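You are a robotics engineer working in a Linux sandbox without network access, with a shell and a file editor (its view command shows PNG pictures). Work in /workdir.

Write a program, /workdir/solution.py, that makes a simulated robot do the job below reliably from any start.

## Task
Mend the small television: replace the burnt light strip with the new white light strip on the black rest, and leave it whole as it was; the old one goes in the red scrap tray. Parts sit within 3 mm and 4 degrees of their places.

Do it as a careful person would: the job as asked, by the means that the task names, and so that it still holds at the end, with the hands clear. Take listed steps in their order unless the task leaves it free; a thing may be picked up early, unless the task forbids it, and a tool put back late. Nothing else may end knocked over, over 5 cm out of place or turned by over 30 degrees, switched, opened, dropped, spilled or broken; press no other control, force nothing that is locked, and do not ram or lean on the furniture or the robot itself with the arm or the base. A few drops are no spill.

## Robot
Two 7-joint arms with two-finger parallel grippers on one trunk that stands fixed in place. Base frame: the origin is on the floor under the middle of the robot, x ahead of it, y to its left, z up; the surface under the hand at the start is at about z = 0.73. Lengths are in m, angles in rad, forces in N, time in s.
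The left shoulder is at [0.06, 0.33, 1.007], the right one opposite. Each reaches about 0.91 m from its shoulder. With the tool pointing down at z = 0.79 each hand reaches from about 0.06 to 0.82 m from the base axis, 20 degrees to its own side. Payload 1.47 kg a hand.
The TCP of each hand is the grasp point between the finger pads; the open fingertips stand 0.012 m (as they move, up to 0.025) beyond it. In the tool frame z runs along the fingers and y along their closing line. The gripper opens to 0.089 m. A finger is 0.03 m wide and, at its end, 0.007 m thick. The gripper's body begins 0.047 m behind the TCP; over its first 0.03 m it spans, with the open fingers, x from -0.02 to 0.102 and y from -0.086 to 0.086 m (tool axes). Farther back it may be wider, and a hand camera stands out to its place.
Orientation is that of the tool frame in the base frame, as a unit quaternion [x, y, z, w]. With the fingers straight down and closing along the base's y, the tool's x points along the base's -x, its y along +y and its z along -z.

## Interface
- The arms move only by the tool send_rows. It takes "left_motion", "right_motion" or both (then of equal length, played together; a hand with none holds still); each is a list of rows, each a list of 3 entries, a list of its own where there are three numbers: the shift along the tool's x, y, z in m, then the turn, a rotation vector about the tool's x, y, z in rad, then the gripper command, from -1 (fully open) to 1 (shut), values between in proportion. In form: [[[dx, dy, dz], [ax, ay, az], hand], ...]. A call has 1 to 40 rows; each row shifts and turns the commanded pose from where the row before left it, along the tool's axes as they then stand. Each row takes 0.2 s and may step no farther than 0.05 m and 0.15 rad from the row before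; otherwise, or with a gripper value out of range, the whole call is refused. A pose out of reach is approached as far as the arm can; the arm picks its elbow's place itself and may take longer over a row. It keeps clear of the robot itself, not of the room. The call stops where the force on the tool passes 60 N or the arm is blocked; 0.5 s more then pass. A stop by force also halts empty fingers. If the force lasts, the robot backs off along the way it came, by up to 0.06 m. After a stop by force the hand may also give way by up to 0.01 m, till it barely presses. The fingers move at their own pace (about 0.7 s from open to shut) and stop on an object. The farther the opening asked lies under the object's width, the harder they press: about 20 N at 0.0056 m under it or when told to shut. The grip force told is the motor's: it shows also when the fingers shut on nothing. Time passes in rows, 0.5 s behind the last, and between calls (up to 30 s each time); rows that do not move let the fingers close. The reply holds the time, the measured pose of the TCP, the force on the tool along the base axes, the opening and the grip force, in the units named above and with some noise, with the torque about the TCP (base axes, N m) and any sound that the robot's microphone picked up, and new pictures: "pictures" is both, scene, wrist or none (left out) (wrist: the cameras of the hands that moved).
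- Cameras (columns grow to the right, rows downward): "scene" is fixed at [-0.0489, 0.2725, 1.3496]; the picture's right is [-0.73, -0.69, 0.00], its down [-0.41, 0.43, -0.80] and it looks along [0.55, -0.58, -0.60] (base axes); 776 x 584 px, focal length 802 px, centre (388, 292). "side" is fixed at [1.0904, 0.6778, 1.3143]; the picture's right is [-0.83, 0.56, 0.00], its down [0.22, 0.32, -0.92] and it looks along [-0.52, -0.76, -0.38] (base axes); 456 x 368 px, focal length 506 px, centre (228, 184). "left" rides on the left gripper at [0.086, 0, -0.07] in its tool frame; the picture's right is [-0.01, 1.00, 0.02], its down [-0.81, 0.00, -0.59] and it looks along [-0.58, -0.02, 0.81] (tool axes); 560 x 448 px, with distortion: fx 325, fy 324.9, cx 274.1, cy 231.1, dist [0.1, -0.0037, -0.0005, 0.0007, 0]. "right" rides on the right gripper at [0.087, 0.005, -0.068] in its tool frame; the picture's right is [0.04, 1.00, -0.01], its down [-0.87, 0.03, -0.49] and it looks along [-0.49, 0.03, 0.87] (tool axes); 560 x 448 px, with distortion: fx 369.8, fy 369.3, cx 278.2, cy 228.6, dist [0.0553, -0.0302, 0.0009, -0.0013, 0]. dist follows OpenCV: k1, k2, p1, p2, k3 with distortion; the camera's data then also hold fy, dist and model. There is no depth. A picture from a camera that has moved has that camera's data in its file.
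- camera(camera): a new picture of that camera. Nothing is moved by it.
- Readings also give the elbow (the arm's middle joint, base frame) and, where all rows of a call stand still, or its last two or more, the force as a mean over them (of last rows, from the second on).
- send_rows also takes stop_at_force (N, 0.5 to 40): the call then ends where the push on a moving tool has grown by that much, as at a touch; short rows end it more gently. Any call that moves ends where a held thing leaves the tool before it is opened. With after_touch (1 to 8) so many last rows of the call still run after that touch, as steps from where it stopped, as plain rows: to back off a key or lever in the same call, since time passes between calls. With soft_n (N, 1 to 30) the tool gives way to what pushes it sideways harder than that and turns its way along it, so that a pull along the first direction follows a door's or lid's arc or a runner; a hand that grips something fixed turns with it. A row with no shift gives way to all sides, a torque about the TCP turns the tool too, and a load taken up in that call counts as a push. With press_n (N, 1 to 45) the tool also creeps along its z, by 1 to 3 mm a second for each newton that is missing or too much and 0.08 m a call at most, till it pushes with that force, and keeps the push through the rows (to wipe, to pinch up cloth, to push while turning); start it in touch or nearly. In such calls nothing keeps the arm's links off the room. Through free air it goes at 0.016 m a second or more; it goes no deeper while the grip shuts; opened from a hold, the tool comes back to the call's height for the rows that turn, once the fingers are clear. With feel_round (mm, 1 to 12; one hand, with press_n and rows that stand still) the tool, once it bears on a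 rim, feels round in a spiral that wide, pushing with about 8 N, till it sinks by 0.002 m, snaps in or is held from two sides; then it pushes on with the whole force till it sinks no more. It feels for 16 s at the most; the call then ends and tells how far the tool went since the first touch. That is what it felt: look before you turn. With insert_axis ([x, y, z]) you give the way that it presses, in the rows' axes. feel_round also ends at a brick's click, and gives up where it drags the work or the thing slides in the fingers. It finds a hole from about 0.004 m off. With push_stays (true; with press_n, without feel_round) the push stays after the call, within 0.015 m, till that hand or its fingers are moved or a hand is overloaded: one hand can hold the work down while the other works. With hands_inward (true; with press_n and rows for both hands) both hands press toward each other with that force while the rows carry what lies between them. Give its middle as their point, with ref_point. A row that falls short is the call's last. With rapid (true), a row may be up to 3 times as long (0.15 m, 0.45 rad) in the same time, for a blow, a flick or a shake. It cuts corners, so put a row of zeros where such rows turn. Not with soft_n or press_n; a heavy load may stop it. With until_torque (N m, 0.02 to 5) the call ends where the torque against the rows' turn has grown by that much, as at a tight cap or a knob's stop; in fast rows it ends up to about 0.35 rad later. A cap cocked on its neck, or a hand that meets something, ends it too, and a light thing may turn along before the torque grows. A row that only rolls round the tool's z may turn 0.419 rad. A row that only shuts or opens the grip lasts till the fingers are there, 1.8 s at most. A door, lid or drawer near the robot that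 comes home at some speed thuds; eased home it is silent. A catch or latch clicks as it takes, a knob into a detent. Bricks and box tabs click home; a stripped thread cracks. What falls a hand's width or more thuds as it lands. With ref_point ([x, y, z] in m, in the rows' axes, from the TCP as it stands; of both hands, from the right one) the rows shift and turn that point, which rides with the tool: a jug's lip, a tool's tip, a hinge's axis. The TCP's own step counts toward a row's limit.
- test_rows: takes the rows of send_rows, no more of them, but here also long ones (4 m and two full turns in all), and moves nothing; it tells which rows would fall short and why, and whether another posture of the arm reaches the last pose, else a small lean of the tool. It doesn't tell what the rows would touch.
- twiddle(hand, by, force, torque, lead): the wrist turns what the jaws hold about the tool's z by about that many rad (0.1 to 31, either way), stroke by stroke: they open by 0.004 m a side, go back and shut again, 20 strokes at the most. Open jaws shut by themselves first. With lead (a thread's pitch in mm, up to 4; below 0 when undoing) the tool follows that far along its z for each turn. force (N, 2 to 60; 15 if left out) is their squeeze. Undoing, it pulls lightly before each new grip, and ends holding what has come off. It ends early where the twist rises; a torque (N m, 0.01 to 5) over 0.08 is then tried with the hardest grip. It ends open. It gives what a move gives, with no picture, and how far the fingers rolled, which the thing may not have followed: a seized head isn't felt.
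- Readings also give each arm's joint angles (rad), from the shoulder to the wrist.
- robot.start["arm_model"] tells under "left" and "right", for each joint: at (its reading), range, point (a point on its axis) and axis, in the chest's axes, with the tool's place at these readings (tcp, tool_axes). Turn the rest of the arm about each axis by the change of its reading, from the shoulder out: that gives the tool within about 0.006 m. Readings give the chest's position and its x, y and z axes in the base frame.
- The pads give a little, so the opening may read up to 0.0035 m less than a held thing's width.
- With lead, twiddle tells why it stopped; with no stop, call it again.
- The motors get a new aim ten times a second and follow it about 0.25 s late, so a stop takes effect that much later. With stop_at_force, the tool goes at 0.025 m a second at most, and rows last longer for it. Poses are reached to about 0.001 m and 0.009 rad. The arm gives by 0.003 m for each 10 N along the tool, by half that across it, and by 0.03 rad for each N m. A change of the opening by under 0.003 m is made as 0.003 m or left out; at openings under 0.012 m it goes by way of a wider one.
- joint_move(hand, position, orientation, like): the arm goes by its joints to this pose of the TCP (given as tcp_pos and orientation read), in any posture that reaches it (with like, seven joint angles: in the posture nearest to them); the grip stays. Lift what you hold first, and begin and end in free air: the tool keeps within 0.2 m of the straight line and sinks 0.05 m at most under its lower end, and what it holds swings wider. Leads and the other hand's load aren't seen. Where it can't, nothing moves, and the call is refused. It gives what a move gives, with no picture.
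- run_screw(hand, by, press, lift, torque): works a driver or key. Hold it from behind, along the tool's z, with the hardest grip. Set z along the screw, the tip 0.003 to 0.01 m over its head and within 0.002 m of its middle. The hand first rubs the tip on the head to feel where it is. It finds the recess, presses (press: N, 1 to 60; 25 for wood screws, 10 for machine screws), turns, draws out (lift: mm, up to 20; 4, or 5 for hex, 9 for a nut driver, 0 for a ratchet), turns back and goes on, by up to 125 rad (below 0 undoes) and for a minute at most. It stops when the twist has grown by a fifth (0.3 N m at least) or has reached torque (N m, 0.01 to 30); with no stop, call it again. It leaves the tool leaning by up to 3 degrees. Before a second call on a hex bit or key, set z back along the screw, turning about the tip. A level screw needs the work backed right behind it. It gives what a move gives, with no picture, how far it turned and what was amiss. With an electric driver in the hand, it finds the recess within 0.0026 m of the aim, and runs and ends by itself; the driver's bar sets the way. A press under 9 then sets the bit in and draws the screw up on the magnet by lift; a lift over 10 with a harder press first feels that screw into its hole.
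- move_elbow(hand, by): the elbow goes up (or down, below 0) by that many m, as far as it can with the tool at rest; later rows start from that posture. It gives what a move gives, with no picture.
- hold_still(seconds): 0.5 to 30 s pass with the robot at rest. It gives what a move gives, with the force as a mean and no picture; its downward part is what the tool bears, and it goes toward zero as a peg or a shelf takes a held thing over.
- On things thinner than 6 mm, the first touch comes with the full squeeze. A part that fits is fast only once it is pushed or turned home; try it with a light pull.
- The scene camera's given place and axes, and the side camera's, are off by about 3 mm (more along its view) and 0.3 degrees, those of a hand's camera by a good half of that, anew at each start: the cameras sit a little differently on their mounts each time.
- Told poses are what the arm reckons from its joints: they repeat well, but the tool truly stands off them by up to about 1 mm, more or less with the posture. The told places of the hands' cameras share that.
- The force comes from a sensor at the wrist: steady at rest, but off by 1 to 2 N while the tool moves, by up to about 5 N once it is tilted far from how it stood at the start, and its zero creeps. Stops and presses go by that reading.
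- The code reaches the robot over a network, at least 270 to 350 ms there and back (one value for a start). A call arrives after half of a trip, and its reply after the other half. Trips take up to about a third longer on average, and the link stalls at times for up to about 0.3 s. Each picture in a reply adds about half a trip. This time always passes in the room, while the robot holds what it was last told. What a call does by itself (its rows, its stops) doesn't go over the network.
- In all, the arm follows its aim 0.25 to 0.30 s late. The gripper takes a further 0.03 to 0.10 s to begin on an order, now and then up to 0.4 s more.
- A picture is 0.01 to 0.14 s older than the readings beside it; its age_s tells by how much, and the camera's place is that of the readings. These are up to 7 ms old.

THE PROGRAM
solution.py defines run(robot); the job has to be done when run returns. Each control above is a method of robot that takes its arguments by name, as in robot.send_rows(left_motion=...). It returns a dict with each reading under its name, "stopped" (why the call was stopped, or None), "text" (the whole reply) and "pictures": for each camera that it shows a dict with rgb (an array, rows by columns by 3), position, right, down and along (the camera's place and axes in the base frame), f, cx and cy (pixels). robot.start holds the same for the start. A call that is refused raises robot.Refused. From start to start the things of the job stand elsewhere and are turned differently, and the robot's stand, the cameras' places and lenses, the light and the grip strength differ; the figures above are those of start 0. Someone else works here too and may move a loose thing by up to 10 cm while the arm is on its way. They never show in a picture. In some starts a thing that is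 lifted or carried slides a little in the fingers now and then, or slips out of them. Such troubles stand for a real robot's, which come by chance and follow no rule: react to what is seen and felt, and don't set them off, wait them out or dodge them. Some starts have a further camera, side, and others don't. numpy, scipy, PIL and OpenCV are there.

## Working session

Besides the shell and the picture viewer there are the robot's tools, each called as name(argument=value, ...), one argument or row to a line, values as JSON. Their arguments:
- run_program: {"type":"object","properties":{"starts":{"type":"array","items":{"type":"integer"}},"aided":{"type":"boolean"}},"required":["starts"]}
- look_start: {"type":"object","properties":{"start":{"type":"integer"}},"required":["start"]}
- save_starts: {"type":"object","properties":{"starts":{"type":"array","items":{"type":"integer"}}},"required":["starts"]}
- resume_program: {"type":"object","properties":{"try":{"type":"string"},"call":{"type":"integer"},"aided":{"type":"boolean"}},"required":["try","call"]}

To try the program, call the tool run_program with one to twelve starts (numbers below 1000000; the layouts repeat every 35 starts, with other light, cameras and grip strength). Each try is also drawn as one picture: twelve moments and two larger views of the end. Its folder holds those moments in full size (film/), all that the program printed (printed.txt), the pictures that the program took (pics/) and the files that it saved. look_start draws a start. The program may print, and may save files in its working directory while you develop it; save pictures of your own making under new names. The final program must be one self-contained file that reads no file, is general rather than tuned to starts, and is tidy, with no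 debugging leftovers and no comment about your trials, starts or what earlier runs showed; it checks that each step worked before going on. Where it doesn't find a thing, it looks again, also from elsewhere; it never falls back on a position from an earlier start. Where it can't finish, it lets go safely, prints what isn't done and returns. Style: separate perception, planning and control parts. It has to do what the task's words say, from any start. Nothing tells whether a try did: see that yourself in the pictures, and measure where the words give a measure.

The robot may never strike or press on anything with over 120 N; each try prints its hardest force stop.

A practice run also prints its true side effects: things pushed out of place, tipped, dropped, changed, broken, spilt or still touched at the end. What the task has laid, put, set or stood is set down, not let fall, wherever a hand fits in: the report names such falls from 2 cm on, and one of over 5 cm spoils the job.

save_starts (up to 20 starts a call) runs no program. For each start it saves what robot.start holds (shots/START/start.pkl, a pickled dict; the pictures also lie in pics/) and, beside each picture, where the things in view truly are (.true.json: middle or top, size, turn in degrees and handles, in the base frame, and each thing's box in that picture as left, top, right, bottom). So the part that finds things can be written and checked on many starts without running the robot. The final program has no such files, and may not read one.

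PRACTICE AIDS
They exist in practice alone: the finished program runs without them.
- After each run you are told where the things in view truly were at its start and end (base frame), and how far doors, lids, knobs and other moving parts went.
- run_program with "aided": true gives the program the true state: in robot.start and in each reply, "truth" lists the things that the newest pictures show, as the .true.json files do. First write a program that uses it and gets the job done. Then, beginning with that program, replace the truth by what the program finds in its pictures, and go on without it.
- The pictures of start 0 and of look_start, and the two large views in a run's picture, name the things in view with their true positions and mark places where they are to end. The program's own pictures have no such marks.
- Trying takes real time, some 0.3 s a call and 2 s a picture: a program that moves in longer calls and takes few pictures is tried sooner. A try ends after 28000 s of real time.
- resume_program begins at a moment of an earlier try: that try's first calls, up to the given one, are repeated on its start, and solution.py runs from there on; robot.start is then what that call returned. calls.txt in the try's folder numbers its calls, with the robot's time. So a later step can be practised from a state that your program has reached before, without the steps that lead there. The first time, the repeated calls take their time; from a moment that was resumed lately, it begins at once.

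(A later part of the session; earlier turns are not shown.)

```bash
cd /workdir && cat src/60_skills.py src/70_job.py build.py dev/tail.py
```

```text
# =============================================================================
# Skills: each joins perception, planning and control, and raises Trouble if it didn't work
# =============================================================================

@dataclass
class Hold:
    hand: str
    part: Part
    grip: np.ndarray    # the tool's pose in the part's frame


def required(result, complaint):
    if result is None:
        raise Trouble(complaint)
    return result


class Worker:
    def __init__(self, robot):
        self.hands = Hands(robot)
        self.planner = Planner(robot.start, self.hands)
        self.bench = self.hold = None

    def use(self, bench, views):
        self.bench = bench
        bench.map_mat(views)
        self.planner.use(bench)

    # --- Going places ---

    def go(self, hand, *poses, step=0.035):
        if self.hands.move(hand, *poses, step=step).stopped:
            raise Trouble(f"the {hand} hand was stopped on its way")

    def travel(self, hand, target, opening=None, clear_way=True):
        """Bring an empty hand to a pose, over the parts and past the other arm."""
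        opening = opening or self.hands.asked_openings[hand]
        widest, start = max(opening, self.hands.opening(hand)), self.hands.aims[hand]
        if self.planner.line_is_clear(hand, target, widest):
            route, swept = None, self.planner.bodies_at(hand, [between(start, target, 0.5), target], widest)
        else:
            stays = self.hands.is_busy(OTHER[hand]) or not clear_way
            route = self.planner.route(hand, target, widest, self.planner.body(OTHER[hand]) if stays else None)
            swept = required(route, f"the {hand} hand has no free way").swept
        if clear_way:
            self.clear_way(hand, swept)
        if route and difference(start, route.leave)[0] > 0.005:
            self.go(hand, route.leave)
        self.hands.set_opening(hand, opening)
        if route and self.hands.swing(hand, route.arrive, route.posture).stopped:
            raise Trouble(f"the {hand} hand was stopped on its way")
        if max(difference(self.hands.aims[hand], target)) > 0.004:
            self.go(hand, target)

    def clear_way(self, hand, swept):
        """Have the other hand, if it is idle, leave the room that this one is about to sweep."""
        other = OTHER[hand]
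        if not self.hands.is_busy(other) and gap_between(swept, self.planner.body(other)) < ARM_GAP:
            pose = required(self.planner.waiting_pose(other, swept), f"the {other} hand can't make way")
            self.travel(other, pose, clear_way=False)

    # --- Looking ---

    def look(self, camera):
        view = self.hands.look(camera)
        for hand in HANDS:
            if hand != camera:
                view.hide_balls(self.planner.body(hand))
        return view

    def view_of(self, points, hands=HANDS, unlike=()):
        """A picture of these points by an empty hand."""
        busy = [hand for hand in HANDS if self.hands.is_busy(hand)]
        obstacle = self.planner.body(busy[0]) if busy else None
        choice = self.planner.viewpoint([hand for hand in hands if hand not in busy], points, obstacle, unlike)
        hand, tool = required(choice, "no camera can get a view")
        self.travel(hand, tool)
        return self.look(hand)

    def freedom(self, part):
        if isinstance(part, (Post, Tray)):
            return LEVEL_AT_HEIGHT
        return LEVEL if part in self.bench.in_set else ANY_POSE

    def track(self, part, view):
        """Refine a part's pose if the view shows it about where it is thought to be."""
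        sighting = best_sighting(part, [view], [part.pose], self.freedom(part), slack=0.006)
        if sighting:
            self.bench.note(part, sighting.pose)
        return sighting is not None

    def scan(self, part, views, near, radius, least_share=0.6):
        """Search pictures for a part within a radius, at the heights where it may lie."""
        heights = [near[2, 3]]
        if part not in self.bench.in_set and part is not self.bench.tray:
            lying = self.bench.table - part.bottom
            heights += [height for height in (lying + 0.005, lying + 0.03) if abs(height - near[2, 3]) > 0.01]
        guesses = [pose for height in heights
                   for _, pose in search(part, views, level((*near[:2, 3], height), yaw_of(near)), radius)]
        sighting = best_sighting(part, views, guesses, self.freedom(part), 0.008, least_share)
        return sighting and facing(sighting.pose, near)

    def locate(self, part):
        """Find a part anew: round its last place from two sides, then all over the mat."""
        last = self.bench.on_table(part, self.bench.case.pose) if part.pose is None else part.pose
        round_set = [self.bench.on_table(part, self.bench.case.pose @ shift(x, y))
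                     for x, y in ((-0.17, 0), (-0.15, -0.25), (-0.15, 0.25), (0.03, -0.28), (0.03, 0.3))]
        eyes = []
        for place in [last, last] + round_set:
            view = self.view_of(part.corners(place, margin=0.07), unlike=eyes[-1:])
            eyes.append(view.eye)
            pose = self.scan(part, [view], pose_of(last[:3, :3], (*place[:2, 3], last[2, 3])), 0.2, least_share=0.45)
            if pose is not None:
                view = self.view_of(part.corners(pose, margin=0.02))
                pose = self.scan(part, [view], pose, 0.06)
            if pose is not None:
                return self.bench.note(part, pose)
        raise Trouble(f"the {part.name} is nowhere to be seen")

    # --- Handling parts ---

    def pick(self, part, choose):
        """Grip a part after a last look from just above. `choose` gives the hand, the grip and whatever else."""
        for _ in range(4):
            choice = required(choose(), f"no hand can take the {part.name}")
            (hand, grip), planned = choice[:2], part.pose
            self.travel(hand, raised(planned @ grip, HOVER), open_width(part))
            view = self.look(hand)
            base = self.bench.case if part in self.bench.in_set and not isinstance(part, Panel) else None
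            if base and not self.track(base, view):
                self.locate(base)
            elif not self.track(part, view):
                self.locate(part)
            elif difference(planned, part.pose)[0] < 0.01:
                self.close_on(hand, part, grip)
                return choice
        raise Trouble(f"the {part.name} doesn't stay where it was seen")

    def close_on(self, hand, part, grip):
        target = part.pose @ grip
        self.go(hand, raised(target, 0.018))
        feeling = 0.004 if isinstance(part, Panel) else 0.0    # a panel's low frame needs the fingers right on its sheet
        if self.hands.touch(hand, raised(target, -feeling)).stopped:
            if self.hands.tool(hand)[2, 3] > target[2, 3] + 0.003:
                raise Trouble(f"something keeps the fingers from the {part.name}")
            self.go(hand, raised(self.hands.aims[hand], 0.0015))
        self.hands.set_opening(hand, 0.0)
        self.hold = Hold(hand, part, grip)
        self.check_hold()

    def check_hold(self):
        hand, part, grip = vars(self.hold).values()
        part.pose = self.hands.aims[hand] @ inverse(grip)
        if not -0.004 < self.hands.opening(hand) - part.grip_width < 0.005:
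            self.hold = None
            raise Trouble(f"the {part.name} isn't between the fingers")

    def pull_off(self):
        """Pull the held part out of its catch; if it holds on, ease it back and return False."""
        hand = self.hold.hand
        start = self.hands.aims[hand]
        outcome = self.hands.move(hand, raised(start, 0.008), step=0.001, in_contact=True)
        if "pop" in outcome.sound or self.hands.force(hand)[2] > -4.5:
            self.check_hold()
            self.bench.take_from_set(self.hold.part)
            return True
        self.hands.move(hand, start, step=0.002, in_contact=True)
        return False

    def pull_off_braced(self):
        """Pull the held part out of its catch while the other hand steadies the case."""
        helper = OTHER[self.hold.hand]
        tool, outward = required(self.planner.brace(helper, self.planner.body(self.hold.hand)), "no hand can hold the case")
        near = shift(*0.006 * outward) @ tool
        self.travel(helper, near @ shift(z=-0.05), FULL_OPENING)
        try:
            self.go(helper, near, step=0.015)
            self.hands.touch(helper, shift(*-0.006 * outward) @ tool, force=3.0, step=0.0006)
            for _ in range(3):
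                self.hands.move(helper, shift(*-0.0007 * outward) @ self.hands.aims[helper], in_contact=True)
                if self.pull_off():
                    return
            raise Trouble(f"the {self.hold.part.name} doesn't come off")
        finally:
            self.hands.move(helper, near, near @ shift(z=-0.05), step=0.015)

    def move_held(self, *poses, step=0.025):
        """Move the held part through these poses."""
        hand, part, grip = vars(self.hold).values()
        self.bench.take_from_set(part)
        stopped = self.hands.move(hand, *(pose @ grip for pose in poses), step=step).stopped
        self.check_hold()
        if stopped:
            raise Trouble(f"the {part.name} was stopped on its way")

    def carry(self, goal):
        """Bring the held part to just above a place."""
        hand, part, grip = vars(self.hold).values()
        path = self.planner.carry_path(part, goal)
        stations = path[::3] + path[-1:]
        load = np.vstack([apply(pose, box_surface(part.box(), 0.05)) for pose in stations])
        arm = self.planner.bodies_at(hand, [pose @ grip for pose in stations], open_width(part))
        self.clear_way(hand, np.vstack([arm, np.insert(load, 3, 0.03, axis=1)]))
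        self.move_held(raised(part.pose, 0.004), raised(part.pose, 0.01), *path)

    def lower(self, goal, creep=0.012):
        """Lower the held part until it bears, and tell how far above the goal that is."""
        hand, part, grip = vars(self.hold).values()
        if part.pose[2, 3] > goal[2, 3] + creep + 0.003:
            self.move_held(raised(goal, creep), step=0.012)
        self.hands.touch(hand, raised(goal @ grip, -0.005))
        self.check_hold()
        return part.pose[2, 3] - goal[2, 3]

    def release(self):
        hand, part, _ = vars(self.hold).values()
        self.hold = None
        self.hands.set_opening(hand, open_width(part))
        self.go(hand, raised(self.hands.aims[hand], 0.02), raised(self.hands.aims[hand], HOVER))
        return hand


# =============================================================================
# The job
# =============================================================================

class Repair(Worker):
    def __init__(self, robot):
        super().__init__(robot)
        self.first_views = [View(picture, self.hands.tool(name), FULL_OPENING, self.hands.mount_errors[name])
                            if name in HANDS else View(picture) for name, picture in robot.start["pictures"].items()]
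        self.side = None

    def steps(self):
        return [("find the television", self.find_set),
                ("find the new strip and the scrap tray", self.find_loose_parts),
                ("take off the screen", self.take_off_screen),
                ("take off the diffuser", self.take_off_diffuser),
                ("tell which strip is burnt", self.find_burnt_strip),
                ("pull the first post", functools.partial(self.pull_post, 1)),
                ("pull the second post", functools.partial(self.pull_post, -1)),
                ("put the burnt strip in the scrap tray", self.scrap_old_strip),
                ("fit the new strip", self.fit_new_strip),
                ("press on the first post", functools.partial(self.refit_post, 1)),
                ("press on the second post", functools.partial(self.refit_post, -1)),
                ]

    def find_set(self):
        sightings = [spot_screen(view, shift(0.55, 0, 0.79), 0.6) for view in self.first_views]
        rough = required(max(filter(None, sightings), key=lambda s: s.support * s.share, default=None), "no screen")
        self.use(Bench(rough.pose, rough.growth), self.first_views)
        views = []
        for hand in HANDS:
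            views.append(self.view_of(self.bench.screen.corners(margin=0.03), [hand], [view.eye for view in views]))
        exact = required(measure_screen(views, rough.pose), "the screen doesn't show from nearby")
        self.first_views += views
        self.use(Bench(exact.pose, exact.growth), self.first_views)

    def find_loose_parts(self):
        for part, rest_height in ((self.bench.new_strip, 0.012), (self.bench.tray, 0.0)):
            near = raised(self.bench.on_table(part, self.bench.case.pose @ shift(-0.1)), rest_height)
            for views in ([view for view in self.first_views if view.tool is not None], self.first_views[:1]):
                if part.pose is None:
                    part.pose = self.scan(part, views, near, 0.4)
            if part.pose is None:
                self.locate(part)

    def take_off_screen(self):
        screen = self.bench.screen
        attached = screen in self.bench.in_set
        _, _, place = self.pick(screen, lambda: self.planner.parking(screen, attached))
        if attached:
            self.pull_off_braced()
            self.bench.put_in_set(self.bench.diffuser, shift(z=self.bench.diffuser.seat_height))
        self.set_down(place)

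    def take_off_diffuser(self):
        diffuser = self.bench.diffuser
        place = raised(self.bench.screen.pose, -diffuser.bottom)
        self.pick(diffuser, lambda: self.planner.grip(diffuser, place))
        self.set_down(place)

    def set_down(self, place):
        part = self.hold.part
        self.carry(place)
        if self.lower(place) > 0.006:
            raise Trouble(f"something lies where the {part.name} is to go")
        part.pose = place
        return self.release()

    def find_burnt_strip(self):
        bench, case = self.bench, self.bench.case
        view = self.view_of(case.corners(margin=0.005))
        if not self.track(case, view):
            self.locate(case)
            raise Trouble("the case has been moved")
        redness = {side: bench.old_strip.board_redness([view], case.pose @ case.seat(side)) for side in (-1, 1)}
        self.side = max(redness, key=redness.get)
        if not redness[self.side] > redness[-self.side] + 0.1:
            raise Trouble("both strips look alike")
        bench.put_in_set(bench.old_strip, case.seat(self.side))
        for (side, end), post in bench.posts.items():
            bench.put_in_set(post, case.pin(side, end))

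    def pull_post(self, end):
        case, post = self.bench.case, self.bench.posts[self.side, end]
        lane = shift(0, end * 0.08 * case.scale, -case.depth)
        self.pick(post, lambda: self.planner.grip(post, case.pose @ lane))
        if post in self.bench.in_set and not self.pull_off():
            self.pull_off_braced()
        self.move_held(*(raised(case.pose @ place, 0.011) for place in (case.pin(self.side, end), raised(lane, 0.002))), step=0.012)
        self.lower(case.pose @ lane, creep=0.004)
        self.release()
        self.bench.put_in_set(post, lane)

    def scrap_old_strip(self):
        strip, tray = self.bench.old_strip, self.bench.tray
        if not self.track(tray, self.view_of(tray.corners(margin=0.02))):
            self.locate(tray)
        place = facing(raised(tray.pose, -tray.depth - strip.bottom), strip.pose)
        self.pick(strip, lambda: self.planner.grip(strip, place))
        self.bench.case.filled_seats = (-self.side,)
        self.set_down(place)

    def fit_new_strip(self):
        strip, case = self.bench.new_strip, self.bench.case
        strip.pose = facing(strip.pose, case.pose)
        hand, _ = self.pick(strip, lambda: self.planner.grip(strip, case.pose @ case.seat(self.side)))
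        self.carry(case.pose @ case.seat(self.side))
        strip.outline_shows = False
        for height in (0.014, 0.010):
            view = self.look(hand)
            if not self.track(case, view) or not self.track(strip, view):
                raise Trouble("not seen")
            self.hold.grip = inverse(strip.pose) @ view.tool
            self.move_held(raised(case.pose @ case.seat(self.side), height), step=0.01)
        print("short", self.lower(case.pose @ case.seat(self.side)))
        self.release()
        view = self.look(hand)
        self.track(case, view), self.track(strip, view)
        print("seated", difference(strip.pose, case.pose @ case.seat(self.side)))
        self.bench.put_in_set(strip, case.seat(self.side))

    def refit_post(self, end):
        case, post = self.bench.case, self.bench.posts[self.side, end]
        hand, _ = self.pick(post, lambda: self.planner.grip(post, case.pose @ case.pin(self.side, end)))
        goal = case.pose @ case.pin(self.side, end)
        self.move_held(raised(post.pose, 0.013), raised(goal, 0.011), step=0.012)
        self.look(hand)
        print("short", self.lower(goal))
        for _ in range(10):
            outcome = self.hands.move(hand, raised(self.hands.aims[hand], -0.001), in_contact=True)
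            print(self.hands.tool(hand)[2, 3] - (goal @ self.hold.grip)[2, 3], self.hands.force(hand), outcome)
            if outcome.sound:
                break
        self.release()
        self.bench.put_in_set(post, case.pin(self.side, end))
        self.look(hand)


def run(robot):
    repair = Repair(robot)
    for name, step in repair.steps():
        step()
"""build.py [final] | [resume RUN STEP [CALL]] [stop STEP] [extra FILE]"""
import sys,glob,re
a=sys.argv[1:]
s='\n\n\n'.join(open(f).read().strip('\n') for f in sorted(glob.glob('/workdir/src/*.py')))+'\n'
if 'final' not in a:
    res=None
    if 'resume' in a:
        i=a.index('resume'); run,step=a[i+1],int(a[i+2])
        call=int(a[i+3]) if len(a)>i+3 and a[i+3].isdigit() else min(int(re.findall(r'_(\d+)\.pkl',f)[0]) for f in glob.glob(f'/workdir/runs/{run}/state{step}_*.pkl'))
        res=(run,step,call); print(res)
    if 'extra' in a: s+=open(a[a.index('extra')+1]).read()
    s+=f"\nRESUME={res}\nSTOP={int(a[a.index('stop')+1]) if 'stop' in a else None}\n"+open('/workdir/dev/tail.py').read()
open('/workdir/solution.py','w').write(s)


# ----------------------------------------------------------------- development only
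import pickle as _pk, time as _time, traceback as _tb
np.set_printoptions(suppress=True, precision=4, linewidth=200)
class _Log:
    def __init__(s, robot, n=0):
        s._r = robot; s.start = robot.start; s.Refused = robot.Refused; s.n = n; s.truth = []; s.t = 0
    def __getattr__(s, name):
        f = getattr(s._r, name)
        def call(**kw):
            try: rep = f(**kw)
            except s.Refused as e:
                print('   REFUSED', name, e); raise
            s.n += 1
            if rep.get('truth') and name == 'camera': s.truth = rep['truth']
            if name != 'camera':
                h = kw.get('hand') or ('left' if 'left_motion' in kw else 'right'); s.t = rep['time_s']
                extra = [l[:150] for l in rep['text'].split('\n') if not l.startswith(('left_', 'right_', 'chest', 'time_s')) and 'joints allow' not in l]
                extra = [('touch' if 'changed by as much' in l else l) for l in extra]
                print('  %d %s %s%s t%.0f p%s F%s w%.4f q3=%.2f q7=%.2f %s' % (s.n, name[:5], h[0], len(kw.get(h + '_motion', [])) or '', rep['time_s'], rep[h + '_tcp_pos'],
                      rep.get(h + '_mean force', rep[h + '_ft_force']), rep[h + '_gripper_width'], rep[h + '_joint angles'][2], rep[h + '_joint angles'][6], extra or ''))
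            return rep
        return call
class _P(_pk.Pickler):
    def persistent_id(s, o):
        if isinstance(o, _Log): return 'robot'
        if isinstance(o, type) and globals().get(o.__name__) is o and o.__module__ == __name__: return o.__name__
class _U(_pk.Unpickler):
    def persistent_load(s, k): return _L if k == 'robot' else globals()[k]
View.__getstate__ = lambda s: {**s.__dict__, 'rgb': s.rgb.astype(np.uint8), '_channels': {}}
def _setstate(s, d): s.__dict__.update(d); s.rgb = s.rgb.astype(np.float32)
View.__setstate__ = _setstate
def _dump(o, name):
    with open(name, 'wb') as f: _P(f).dump(o)
_look = Worker.look
def _look2(s, camera):
    v = _look(s, camera); v.n = _L.n; print('  %d look %s' % (_L.n, camera))
    b = s.bench
    _dump(dict(view=v, truth=_L.truth, parts=b.placed_parts() if b else []), 'v%03d.pkl' % _L.n); return v
Worker.look = _look2
_TRUE = {'screen': 'silver-framed screen', 'diffuser': 'white diffuser panel', 'case': 'small television case', 'burnt strip': 'burnt light strip',
         'new strip': 'white light strip', 'post': 'blue support post', 'scrap tray': 'red scrap tray'}
_best = best_sighting
def best_sighting(part, views, guesses, freedom, slack=0.005, least_share=0.6):
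    s = _best(part, views, guesses, freedom, slack, least_share); ok = s is not None
    if not ok and guesses: s = max((fit(part, views, g, freedom, slack) for g in guesses), key=lambda s: s.support * s.share)
    if s:
        mid = apply(s.pose, (0, 0, (part.top + part.bottom) / 2)); err = ''
        ts = [t for t in _L.truth if t['name'] == _TRUE[part.name]]
        if ts:
            t = min(ts, key=lambda t: np.linalg.norm(mid - t['centre']))
            err = 'ERR %s %.1f' % (((mid - t['centre']) * 1000).round(1), (np.degrees(yaw_of(s.pose)) - t['yaw']) % 180 - 90)
        print('     %s %s %s %s size %.4f n%d %.2f moved %s %s' % ('saw' if ok else 'MISSED', part.name, s.pose[:3, 3], np.degrees([yaw_of(s.pose), s.pose[2, 0], s.pose[2, 1]]).round(1),
              s.growth * part.scale, s.support, s.share, ((s.pose[:3, 3] - guesses[0][:3, 3]) * 1000).round(1), err))
    return s if ok else None
_run, _steps, _Repair = run, Repair.steps, Repair
def run(robot):
    global _L
    _L = _Log(robot, RESUME[2] if RESUME else 0)
    def steps(s):
        def wrap(i, name, step):
            def go():
                print('== step %d %s: call %d t%.0f cpu %.0f' % (i, name, _L.n, _L.t, _time.process_time()))
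                if i: _dump(s, 'state%d_%d.pkl' % (i, _L.n))
                if i == STOP: raise SystemExit
                try: step()
                except Trouble as e:
                    print('TROUBLE', name, '->', e); raise
            return name, go
        return [wrap(i, *x) for i, x in enumerate(_steps(s))][RESUME[1] if RESUME else 0:]
    Repair.steps = steps
    if RESUME:
        old = _U(open('/workdir/runs/%s/state%d_%d.pkl' % RESUME, 'rb')).load()
        Repair.__init__ = lambda s, robot: s.__dict__.update(old.__dict__)
    try: _run(_L)
    except SystemExit: pass
    print('END call %d t%.0f cpu %.0f' % (_L.n, _L.t, _time.process_time()))
```

```bash
cd /workdir && cat solution.py && cat dev/plan.py dev/env.py dev/shots.py dev/sub.py dev/t.py && ls runs
```

```text
import numpy as np, cv2, json, pickle
from scipy.spatial.transform import Rotation as Rot

def down(yaw=0.0):
    return Rot.from_euler('z', yaw).as_matrix() @ np.diag([-1.0, 1.0, -1.0])
def rot(axis, a):
    axis=np.array(axis,float)
    return Rot.from_rotvec(axis/np.linalg.norm(axis)*a).as_matrix()

class Rob:
    def __init__(s, robot):
        s.r=robot; s.last=dict(robot.start); s.n=0
        s.grip={h:(-1.0 if s.last[h+'_gripper_width']>0.085 else (1.0 if s.last[h+'_grip_force']>5 else s.g(s.last[h+'_gripper_width']))) for h in('left','right')}
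        s.truth={}
        s.upd(robot.start)
    def g(s,w): return float(np.clip(1-2*w/0.089,-1,1))
    def upd(s,rep):
        s.last.update(rep)
        t=rep.get('truth')
        if t:
            if isinstance(t,dict): t=t.get('things',t)
            for x in t: s.truth[x['name']]=x
        return rep
    def pose(s,h):
        return np.array(s.last[h+'_tcp_pos']), Rot.from_quat(s.last[h+'_orientation']).as_matrix()
    def rows(s,h,p,R,step=0.04,astep=0.13,n=None):
        p0,R0=s.pose(h)
        if R is None: R=R0
        p=np.array(p,float)
        rv=Rot.from_matrix(R0.T@R).as_rotvec()
        if n is None: n=max(1,int(np.ceil(np.linalg.norm(p-p0)/step)),int(np.ceil(np.linalg.norm(rv)/astep)))
        out=[];Rc=R0
        for i in range(n):
            out.append([(Rc.T@(p-p0)/n).tolist(),(rv/n).tolist(),s.grip[h]])
            Rc=Rc@Rot.from_rotvec(rv/n).as_matrix()
        return out
    def move(s,h,p,R=None,step=0.04,astep=0.13,**kw):
        rows=s.rows(h,p,R,step,astep)
        for i in range(0,len(rows),40):
            rep=s.upd(s.r.send_rows(**{h+'_motion':rows[i:i+40]},**kw))
            if rep['stopped']: break
        s.show(h,rep,'move->%s'%np.round(p,4))
        return rep
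    def show(s,h,rep,tag=''):
        L=s.last
        extra=[l for l in rep['text'].split('\n') if not l.startswith(('left_','right_','chest','time_s')) and 'joints allow' not in l]
        print(tag,h,'t',L['time_s'],'p',L[h+'_tcp_pos'],'F',L[h+'_ft_force'],'T',L[h+'_ft_torque'],'w',L[h+'_gripper_width'],L[h+'_grip_force'],[e[:170] for e in extra])
    def setgrip(s,h,w):
        s.grip[h]=s.g(w)
        rep=s.upd(s.r.send_rows(**{h+'_motion':[[[0,0,0],[0,0,0],s.grip[h]]]*2}))
        s.show(h,rep,'grip %.3f'%w); return rep
    def pic(s,c,name=None):
        rep=s.upd(s.r.camera(camera=c)); p=rep['pictures'][c]
        if name:
            cv2.imwrite(name+'.png',p['rgb'][:,:,::-1])
            pickle.dump(dict(pic=p,truth=dict(s.truth),read={k:v for k,v in s.last.items() if k not in('pictures','truth')}),open(name+'.pkl','wb'))
        return p

def skew_rot(axis, a):
    x,y,z=axis; K=np.array([[0,-z,y],[z,0,-x],[-y,x,0]])
    return np.eye(3)+np.sin(a)*K+(1-np.cos(a))*K@K
class Kin:
    def __init__(s,start,h):
        m=start['arm_model'][h]; A=np.array(start['chest axes']).T; o=np.array(start['chest position'])
        s.at=np.array(m['at']); s.rng=np.array(m['range']); s.pt=np.array(m['point'])@A.T+o
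        s.ax=np.array(m['axis'])@A.T; s.ax/=np.linalg.norm(s.ax,axis=1)[:,None]
        s.tcp=A@m['tcp']+o; s.R=Rot.from_matrix(A@np.array(m['tool_axes']).T).as_matrix()
        s.sign=np.sign(s.ax[0][2])
    def fk(s,q):
        R=np.eye(3);t=np.zeros(3);P=[];A=[]
        for i in range(7):
            P.append(R@s.pt[i]+t);A.append(R@s.ax[i])
            Ri=skew_rot(s.ax[i],q[i]-s.at[i]); t=t+R@(s.pt[i]-Ri@s.pt[i]); R=R@Ri
        return R@s.tcp+t,R@s.R,np.array(P),np.array(A)
    def ik(s,p,R):
        d=p-0.25*R[:,2]-s.pt[0]; az=np.arctan2(d[1],d[0]); yaw=np.arctan2(-R[0,1],R[1,1])
        q7=(az-yaw)%(2*np.pi)-np.pi
        q=np.array([s.sign*az,0.5,0,1.7,0,1.0,s.sign*q7]); free=[0,1,3,4,5,6]
        for it in range(40):
            pp,RR,P,A=s.fk(q)
            e=np.r_[p-pp,0.3*Rot.from_matrix(R@RR.T).as_rotvec()]
            if np.linalg.norm(e)<1e-4:
                q[6]=(q[6]+np.pi)%(2*np.pi)-np.pi
                return q
            J=np.vstack([np.cross(A,pp-P).T,0.3*A.T])[:,free]
            dq=np.linalg.solve(J.T@J+1e-5*np.eye(6),J.T@e)
            q[free]+=dq*min(1,0.4/np.abs(dq).max()); q[3]=min(q[3],2.65)
        return None
def jm(r,h,p,R):
    k=Kin(r.r.start if 'arm_model' in r.r.start else START,h); p=np.array(p,float); q=k.ik(p,R)
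    rep=r.upd(r.r.joint_move(hand=h,position=p.tolist(),orientation=Rot.from_matrix(R).as_quat().tolist(),like=q.tolist()))
    r.show(h,rep,'jm->%s'%np.round(p,4)); print('    like',q.round(2),'got',r.last[h+'_joint angles'])
    return rep
def both(r,dl,dr,n=1,still=0,Rz=np.eye(3),**kw):
    m={}
    for h,d in(('left',dl),('right',dr)):
        _,R=r.pose(h); d=np.r_[d,0,0,0][:6]; m[h+'_motion']=[[(R.T@Rz@d[:3]/n).tolist(),(R.T@Rz@d[3:]/n).tolist(),r.grip[h]]]*n+[[[0,0,0],[0,0,0],r.grip[h]]]*still
    rep=r.upd(r.r.send_rows(**m,**kw)); L=r.last
    extra=[l[:200] for l in rep['text'].split('\n') if not l.startswith(('left_','right_','chest','time_s')) and 'joints allow' not in l]
    f=lambda k,n=1:(Rz.T@L[k]).round(n).tolist()
    if 0: print('B',f('left_tcp_pos',4),f('right_tcp_pos',4),'F',f('left_ft_force'),f('right_ft_force'),f('right_ft_torque',2),L['right_gripper_width'],extra)
    return rep
def grab(r,h,p,R):
    r.setgrip(h,0.035)
    jm(r,h,p+[0,0,0.08],R)
    r.move(h,p+[0,0,0.028],R)
    r.move(h,p+[0,0,0.01],R,step=0.001,stop_at_force=3)
    q,_=r.pose(h)
    r.move(h,q+[0,0,0.0015],R); r.move(h,q+[0,0,0.0015]-0.007*R[:,0],R,step=0.001,stop_at_force=2)
    r.setgrip(h,0)

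def run(robot):
    r=Rob(robot)
    tv=r.truth['silver-framed screen']; c=np.array(tv['centre']); yaw=np.radians(tv['yaw']+90); top=tv['foot_top_z'][1]; c[2]=top
    case=r.truth['small television case']; zt=case['foot_top_z'][0]
    Rz=rot([0,0,1],yaw); R=down(yaw+np.pi/2)
    R2=Rz@rot([1,0,0],-np.radians(55))@down(np.pi)
    cp=c+Rz@[-0.066,case['size'][0]/2+0.008,0]; cp[2]=zt+0.018
    cp[2]+=0.006; p2=cp-R2@[0,0.007,0.025]; r.setgrip('left',0)
    jm(r,'left',p2+Rz@[0,0.05,0.10],R2)
    grab(r,'right',c+Rz@[-(tv['size'][1]/2-0.007),tv['size'][0]/2-0.0136-0.015-0.004,0],R)
    r.move('left',p2,R2,step=0.02)
    f0=Rz.T@r.last['left_ft_force']
    F=lambda h:(Rz.T@r.last.get(h+'_mean force',r.last[h+'_ft_force'])-(f0 if h=='left' else 0)).round(1).tolist()
    pos=lambda h:(1000*Rz.T@r.last[h+'_tcp_pos']).round(1).tolist()
    def go(tag,dl,dr,n=1,**kw):
        rep=both(r,dl,dr,n,0 if kw else 4,Rz,**kw)
        print('P',tag,'L',F('left'),'R',F('right'),(Rz.T@r.last['right_ft_torque']).round(2).tolist(),pos('left')[1:],pos('right')[1:],r.last['right_gripper_width'],rep.get('heard',''))
        if 'pop' in rep['text']: raise StopIteration
    try: experiment(**locals())
    except StopIteration: pass
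import builtins
def print(*a):
    if str(a[0]).startswith(('P','  press')) or 'heard' in str(a): builtins.print(*a)
O=[0,0,0]
def experiment(go,r,p2,R2,Rz,**k):
    r.move('left',p2+Rz@[0,-0.015,0],R2,step=0.001,stop_at_force=2.5)
    go('up',[0,-0.001,-0.003],[0,0,0.006,0.015,0.04,0],4)
    for i in range(9): go('ramp',[0,-0.0015,-0.0022],[0,0.0015,0.0008,0,0.003,0],3)
exec(open('/workdir/dev/env.py').read())
class Fake:
    """kinematic robot, perfect perception"""
    class Refused(Exception): pass
    def __init__(s,n):
        s.start=shots.start(n); s.r=dict(s.start); s.arms={h:Arm(s.start,h) for h in HANDS}; s.t=0; s.n=0; s.log=[]
    def set(s,h,T,w=None):
        s.r[h+'_tcp_pos']=T[:3,3].tolist(); s.r[h+'_orientation']=Rotation.from_matrix(T[:3,:3]).as_quat().tolist()
        q=s.arms[h].posture(T)
        if q is not None: s.r[h+'_joint angles']=q.tolist()
        elif s.n>4: s.log.append('unreach')
        if w is not None: s.r[h+'_gripper_width']=w
        g=gap_between(*[s.arms[k].balls(np.array(s.r[k+'_joint angles']),s.r[k+'_gripper_width']) for k in HANDS])
        if g<0: s.log.append('gap %.3f'%g)
        s.n+=1
        return {**s.r,'stopped':None,'heard':'pop'}
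    def send_rows(s,**kw):
        h='left' if 'left_motion' in kw else 'right'; T=tool_of(s.r,h)
        for d,a,g in kw[h+'_motion']:
            assert np.linalg.norm(d)<=0.05 and np.linalg.norm(a)<=0.15; T=T@shift(*d)@turn(a); s.t+=0.2
        s.t+=0.9
        return s.set(h,T,(1-g)/2*FULL_OPENING if g<1 else 0.0125)
    def joint_move(s,hand,position,orientation,like):
        s.t+=3; s.log.append('j'+hand[0]); return s.set(hand,pose_of(Rotation.from_quat(orientation).as_matrix(),position))
    def camera(s,camera):
        s.n+=1; s.log.append('c'+camera[0]); p=dict(s.start['pictures'][camera])
        if camera in HANDS:
            C=tool_of(s.r,camera)@inverse(tool_of(s.start,camera))@View(p).camera
            p.update(rgb=np.full_like(p['rgb'],100),right=C[:3,0],down=C[:3,1],along=C[:3,2],position=C[:3,3])
        return {'pictures':{camera:p}}
def trial(n,side,jit=0,verbose=False):
    global spot_screen,measure_screen
    rng=np.random.default_rng(n*7+side+1+int(jit*1000))
    th=shots.truth(n); t=th['silver-framed screen']; S=t['size'][0]/0.2654
    P=level((*t['centre'][:2],t['foot_top_z'][1]),np.radians(t['yaw']+90))
    spot_screen=measure_screen=lambda *a:Sighting(P,S,100,1)
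    f=Fake(n); R=Repair(f)
    def scan(part,*a,**k):
        t=th['red scrap tray' if isinstance(part,Tray) else 'white light strip']
        return facing(level((*t['centre'][:2],t['centre'][2]-(part.top+part.bottom)/2),np.radians(t['yaw']+90)),P)
    R.scan=scan; R.track=lambda *a,**k:True
    Strip.board_redness=lambda s,v,pose: float(side*(inverse(R.bench.case.pose)@pose)[0,3]>0)
    close=R.close_on
    def close2(hand,part,grip):
        f.log.append('[%s %d/%d]'%(hand[0].upper(),np.degrees(yaw_of(grip)).round(),np.degrees(np.arcsin(grip[2,0])).round())); close(hand,part,grip)
    R.close_on=close2
    out=[]; t0=time.process_time()
    import io,contextlib
    for name,step in R.steps():
        try:
            with contextlib.redirect_stdout(io.StringIO()): step()
        except Trouble as e: f.log.append('TROUBLE %s: %s'%(name,e)); break
        if name=='take off the screen':
            q=inverse(R.bench.case.pose)@R.bench.screen.pose; f.log.append('park(%.2f %.2f %d)'%(*q[:2,3],np.degrees(yaw_of(q))))
        f.log.append('|')
    print(n,side,'n%d t%d cpu%d'%(f.n,f.t,time.process_time()-t0),' '.join(x for x in f.log if verbose or x[0] not in 'c|'),flush=True)
    return R
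if __name__=='__main__':
    for n in ([int(x) for x in sys.argv[1:]] or range(35)): trial(n,1)
import glob as _g,sys,pickle,time
for _f in sorted(_g.glob('/workdir/src/[1-9]*.py')): exec(compile(open(_f).read(),_f,'exec'))
sys.path.insert(0,'/workdir/dev')
import shots
np.set_printoptions(suppress=True,precision=4,linewidth=170)
def tool_of(d,h): return pose_of(Rotation.from_quat(d[h+'_orientation']).as_matrix(),d[h+'_tcp_pos'])
_M={}
def mount(s,h):
    if (s,h) not in _M:
        d=shots.start(s); _M[s,h]=measure_mount_error([d['pictures'][h]],[tool_of(d,h)])[0]
    return _M[s,h]
def oldview(f,h='right',s=0):
    d=pickle.load(open('/workdir/runs/'+f+'.pkl','rb'))
    return View(d['pic'],tool_of(d['read'],h),d['read'][h+'_gripper_width'],mount(s,h))
def draw(v,part,pose,name,k=2):
    im=cv2.resize(v.rgb.astype(np.uint8)[:,:,::-1],None,fx=k,fy=k,interpolation=cv2.INTER_CUBIC)
    e=part.edges(apply(np.linalg.inv(pose),v.eye))
    for p in v.project(apply(pose,e.points)): cv2.circle(im,tuple(np.rint((p+0.5)*k-0.5).astype(int).tolist()),1,(0,0,255),-1)
    cv2.imwrite(name,im)
def rep(tag,s): print(tag,s.pose[:3,3],np.degrees([yaw_of(s.pose),s.pose[2,0],s.pose[2,1]]).round(2),round(s.growth,4),s.support,round(s.share,2))
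import json,glob,pickle,os
def truth(s):
    th={}
    for f in glob.glob(f'/workdir/shots/{s}/pics/*.true.json'):
        for t in json.load(open(f))['things']: th[t['name']]=t
    return th
def start(s): return pickle.load(open(f'/workdir/shots/{s}/start.pkl','rb'))
ALL=sorted(int(x) for x in os.listdir('/workdir/shots'))
def sub(f,a,b):
    f='/workdir/'+f
    s=open(f).read(); assert s.count(a)==1,(f,a,s.count(a)); open(f,'w').write(s.replace(a,b))
import sys; A=[int(x) for x in sys.argv[1:]]; sys.argv=['x']; __name__='x'
exec(open('/workdir/dev/plan.py').read())
_s=Repair.steps; Repair.steps=lambda s:_s(s)[:2]
ims=[]
for n in A:
    R=trial(n,1); P=R.planner; B=R.bench; part=B.screen; case=B.case
    print('   TV',case.pose[:2,3],np.degrees(yaw_of(case.pose)).round(),'places',len(P.parking_places(part)),end=' ')
    for hand,(c,g) in itertools.product(HANDS,grips(part)):
        e=P.grip_effort(hand,part,g,[])
        if e<np.inf:
            body=P.bodies_at(hand,[part.pose@g],open_width(part))
            print(hand[0],c,np.degrees(yaw_of(g)),[int(bool(P.brace(OTHER[hand],body+(0,0,0,m)))) for m in (0.02,0.005,-0.01)],end='; ')
    print()
    im=np.dstack([B.bare_mat*200]*3).astype(np.uint8)
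    for p in B.placed_parts(): cv2.fillConvexPoly(im,cv2.convexHull(np.column_stack(B.grid.cells(p.corners())[::-1]).astype(np.int32)),(0,0,255))
    im=np.ascontiguousarray(im[::-1,::-1][70:230]); cv2.putText(im,str(n),(5,20),0,0.6,(0,255,255)); ims.append(im)
while len(ims)%5: ims.append(ims[0]*0)
cv2.imwrite('pics/m.png',np.vstack([np.hstack(ims[i:i+5]) for i in range(0,len(ims),5)]))
003_start0
004_start0
005_start0
006_start0
007_start0
008_start0
009_start0
010_start0
011_start0
012_start0
014_start0
015_start0
016_start0
017_start0
017_start35
018_start0
018_start105
018_start35
018_start70
019_start0
019_start105
019_start35
019_start70
020_start35
020_start70
021_start35
021_start70
022_start35
022_start70
023_start0
024_start35
024_start70
025_start35
025_start70
```

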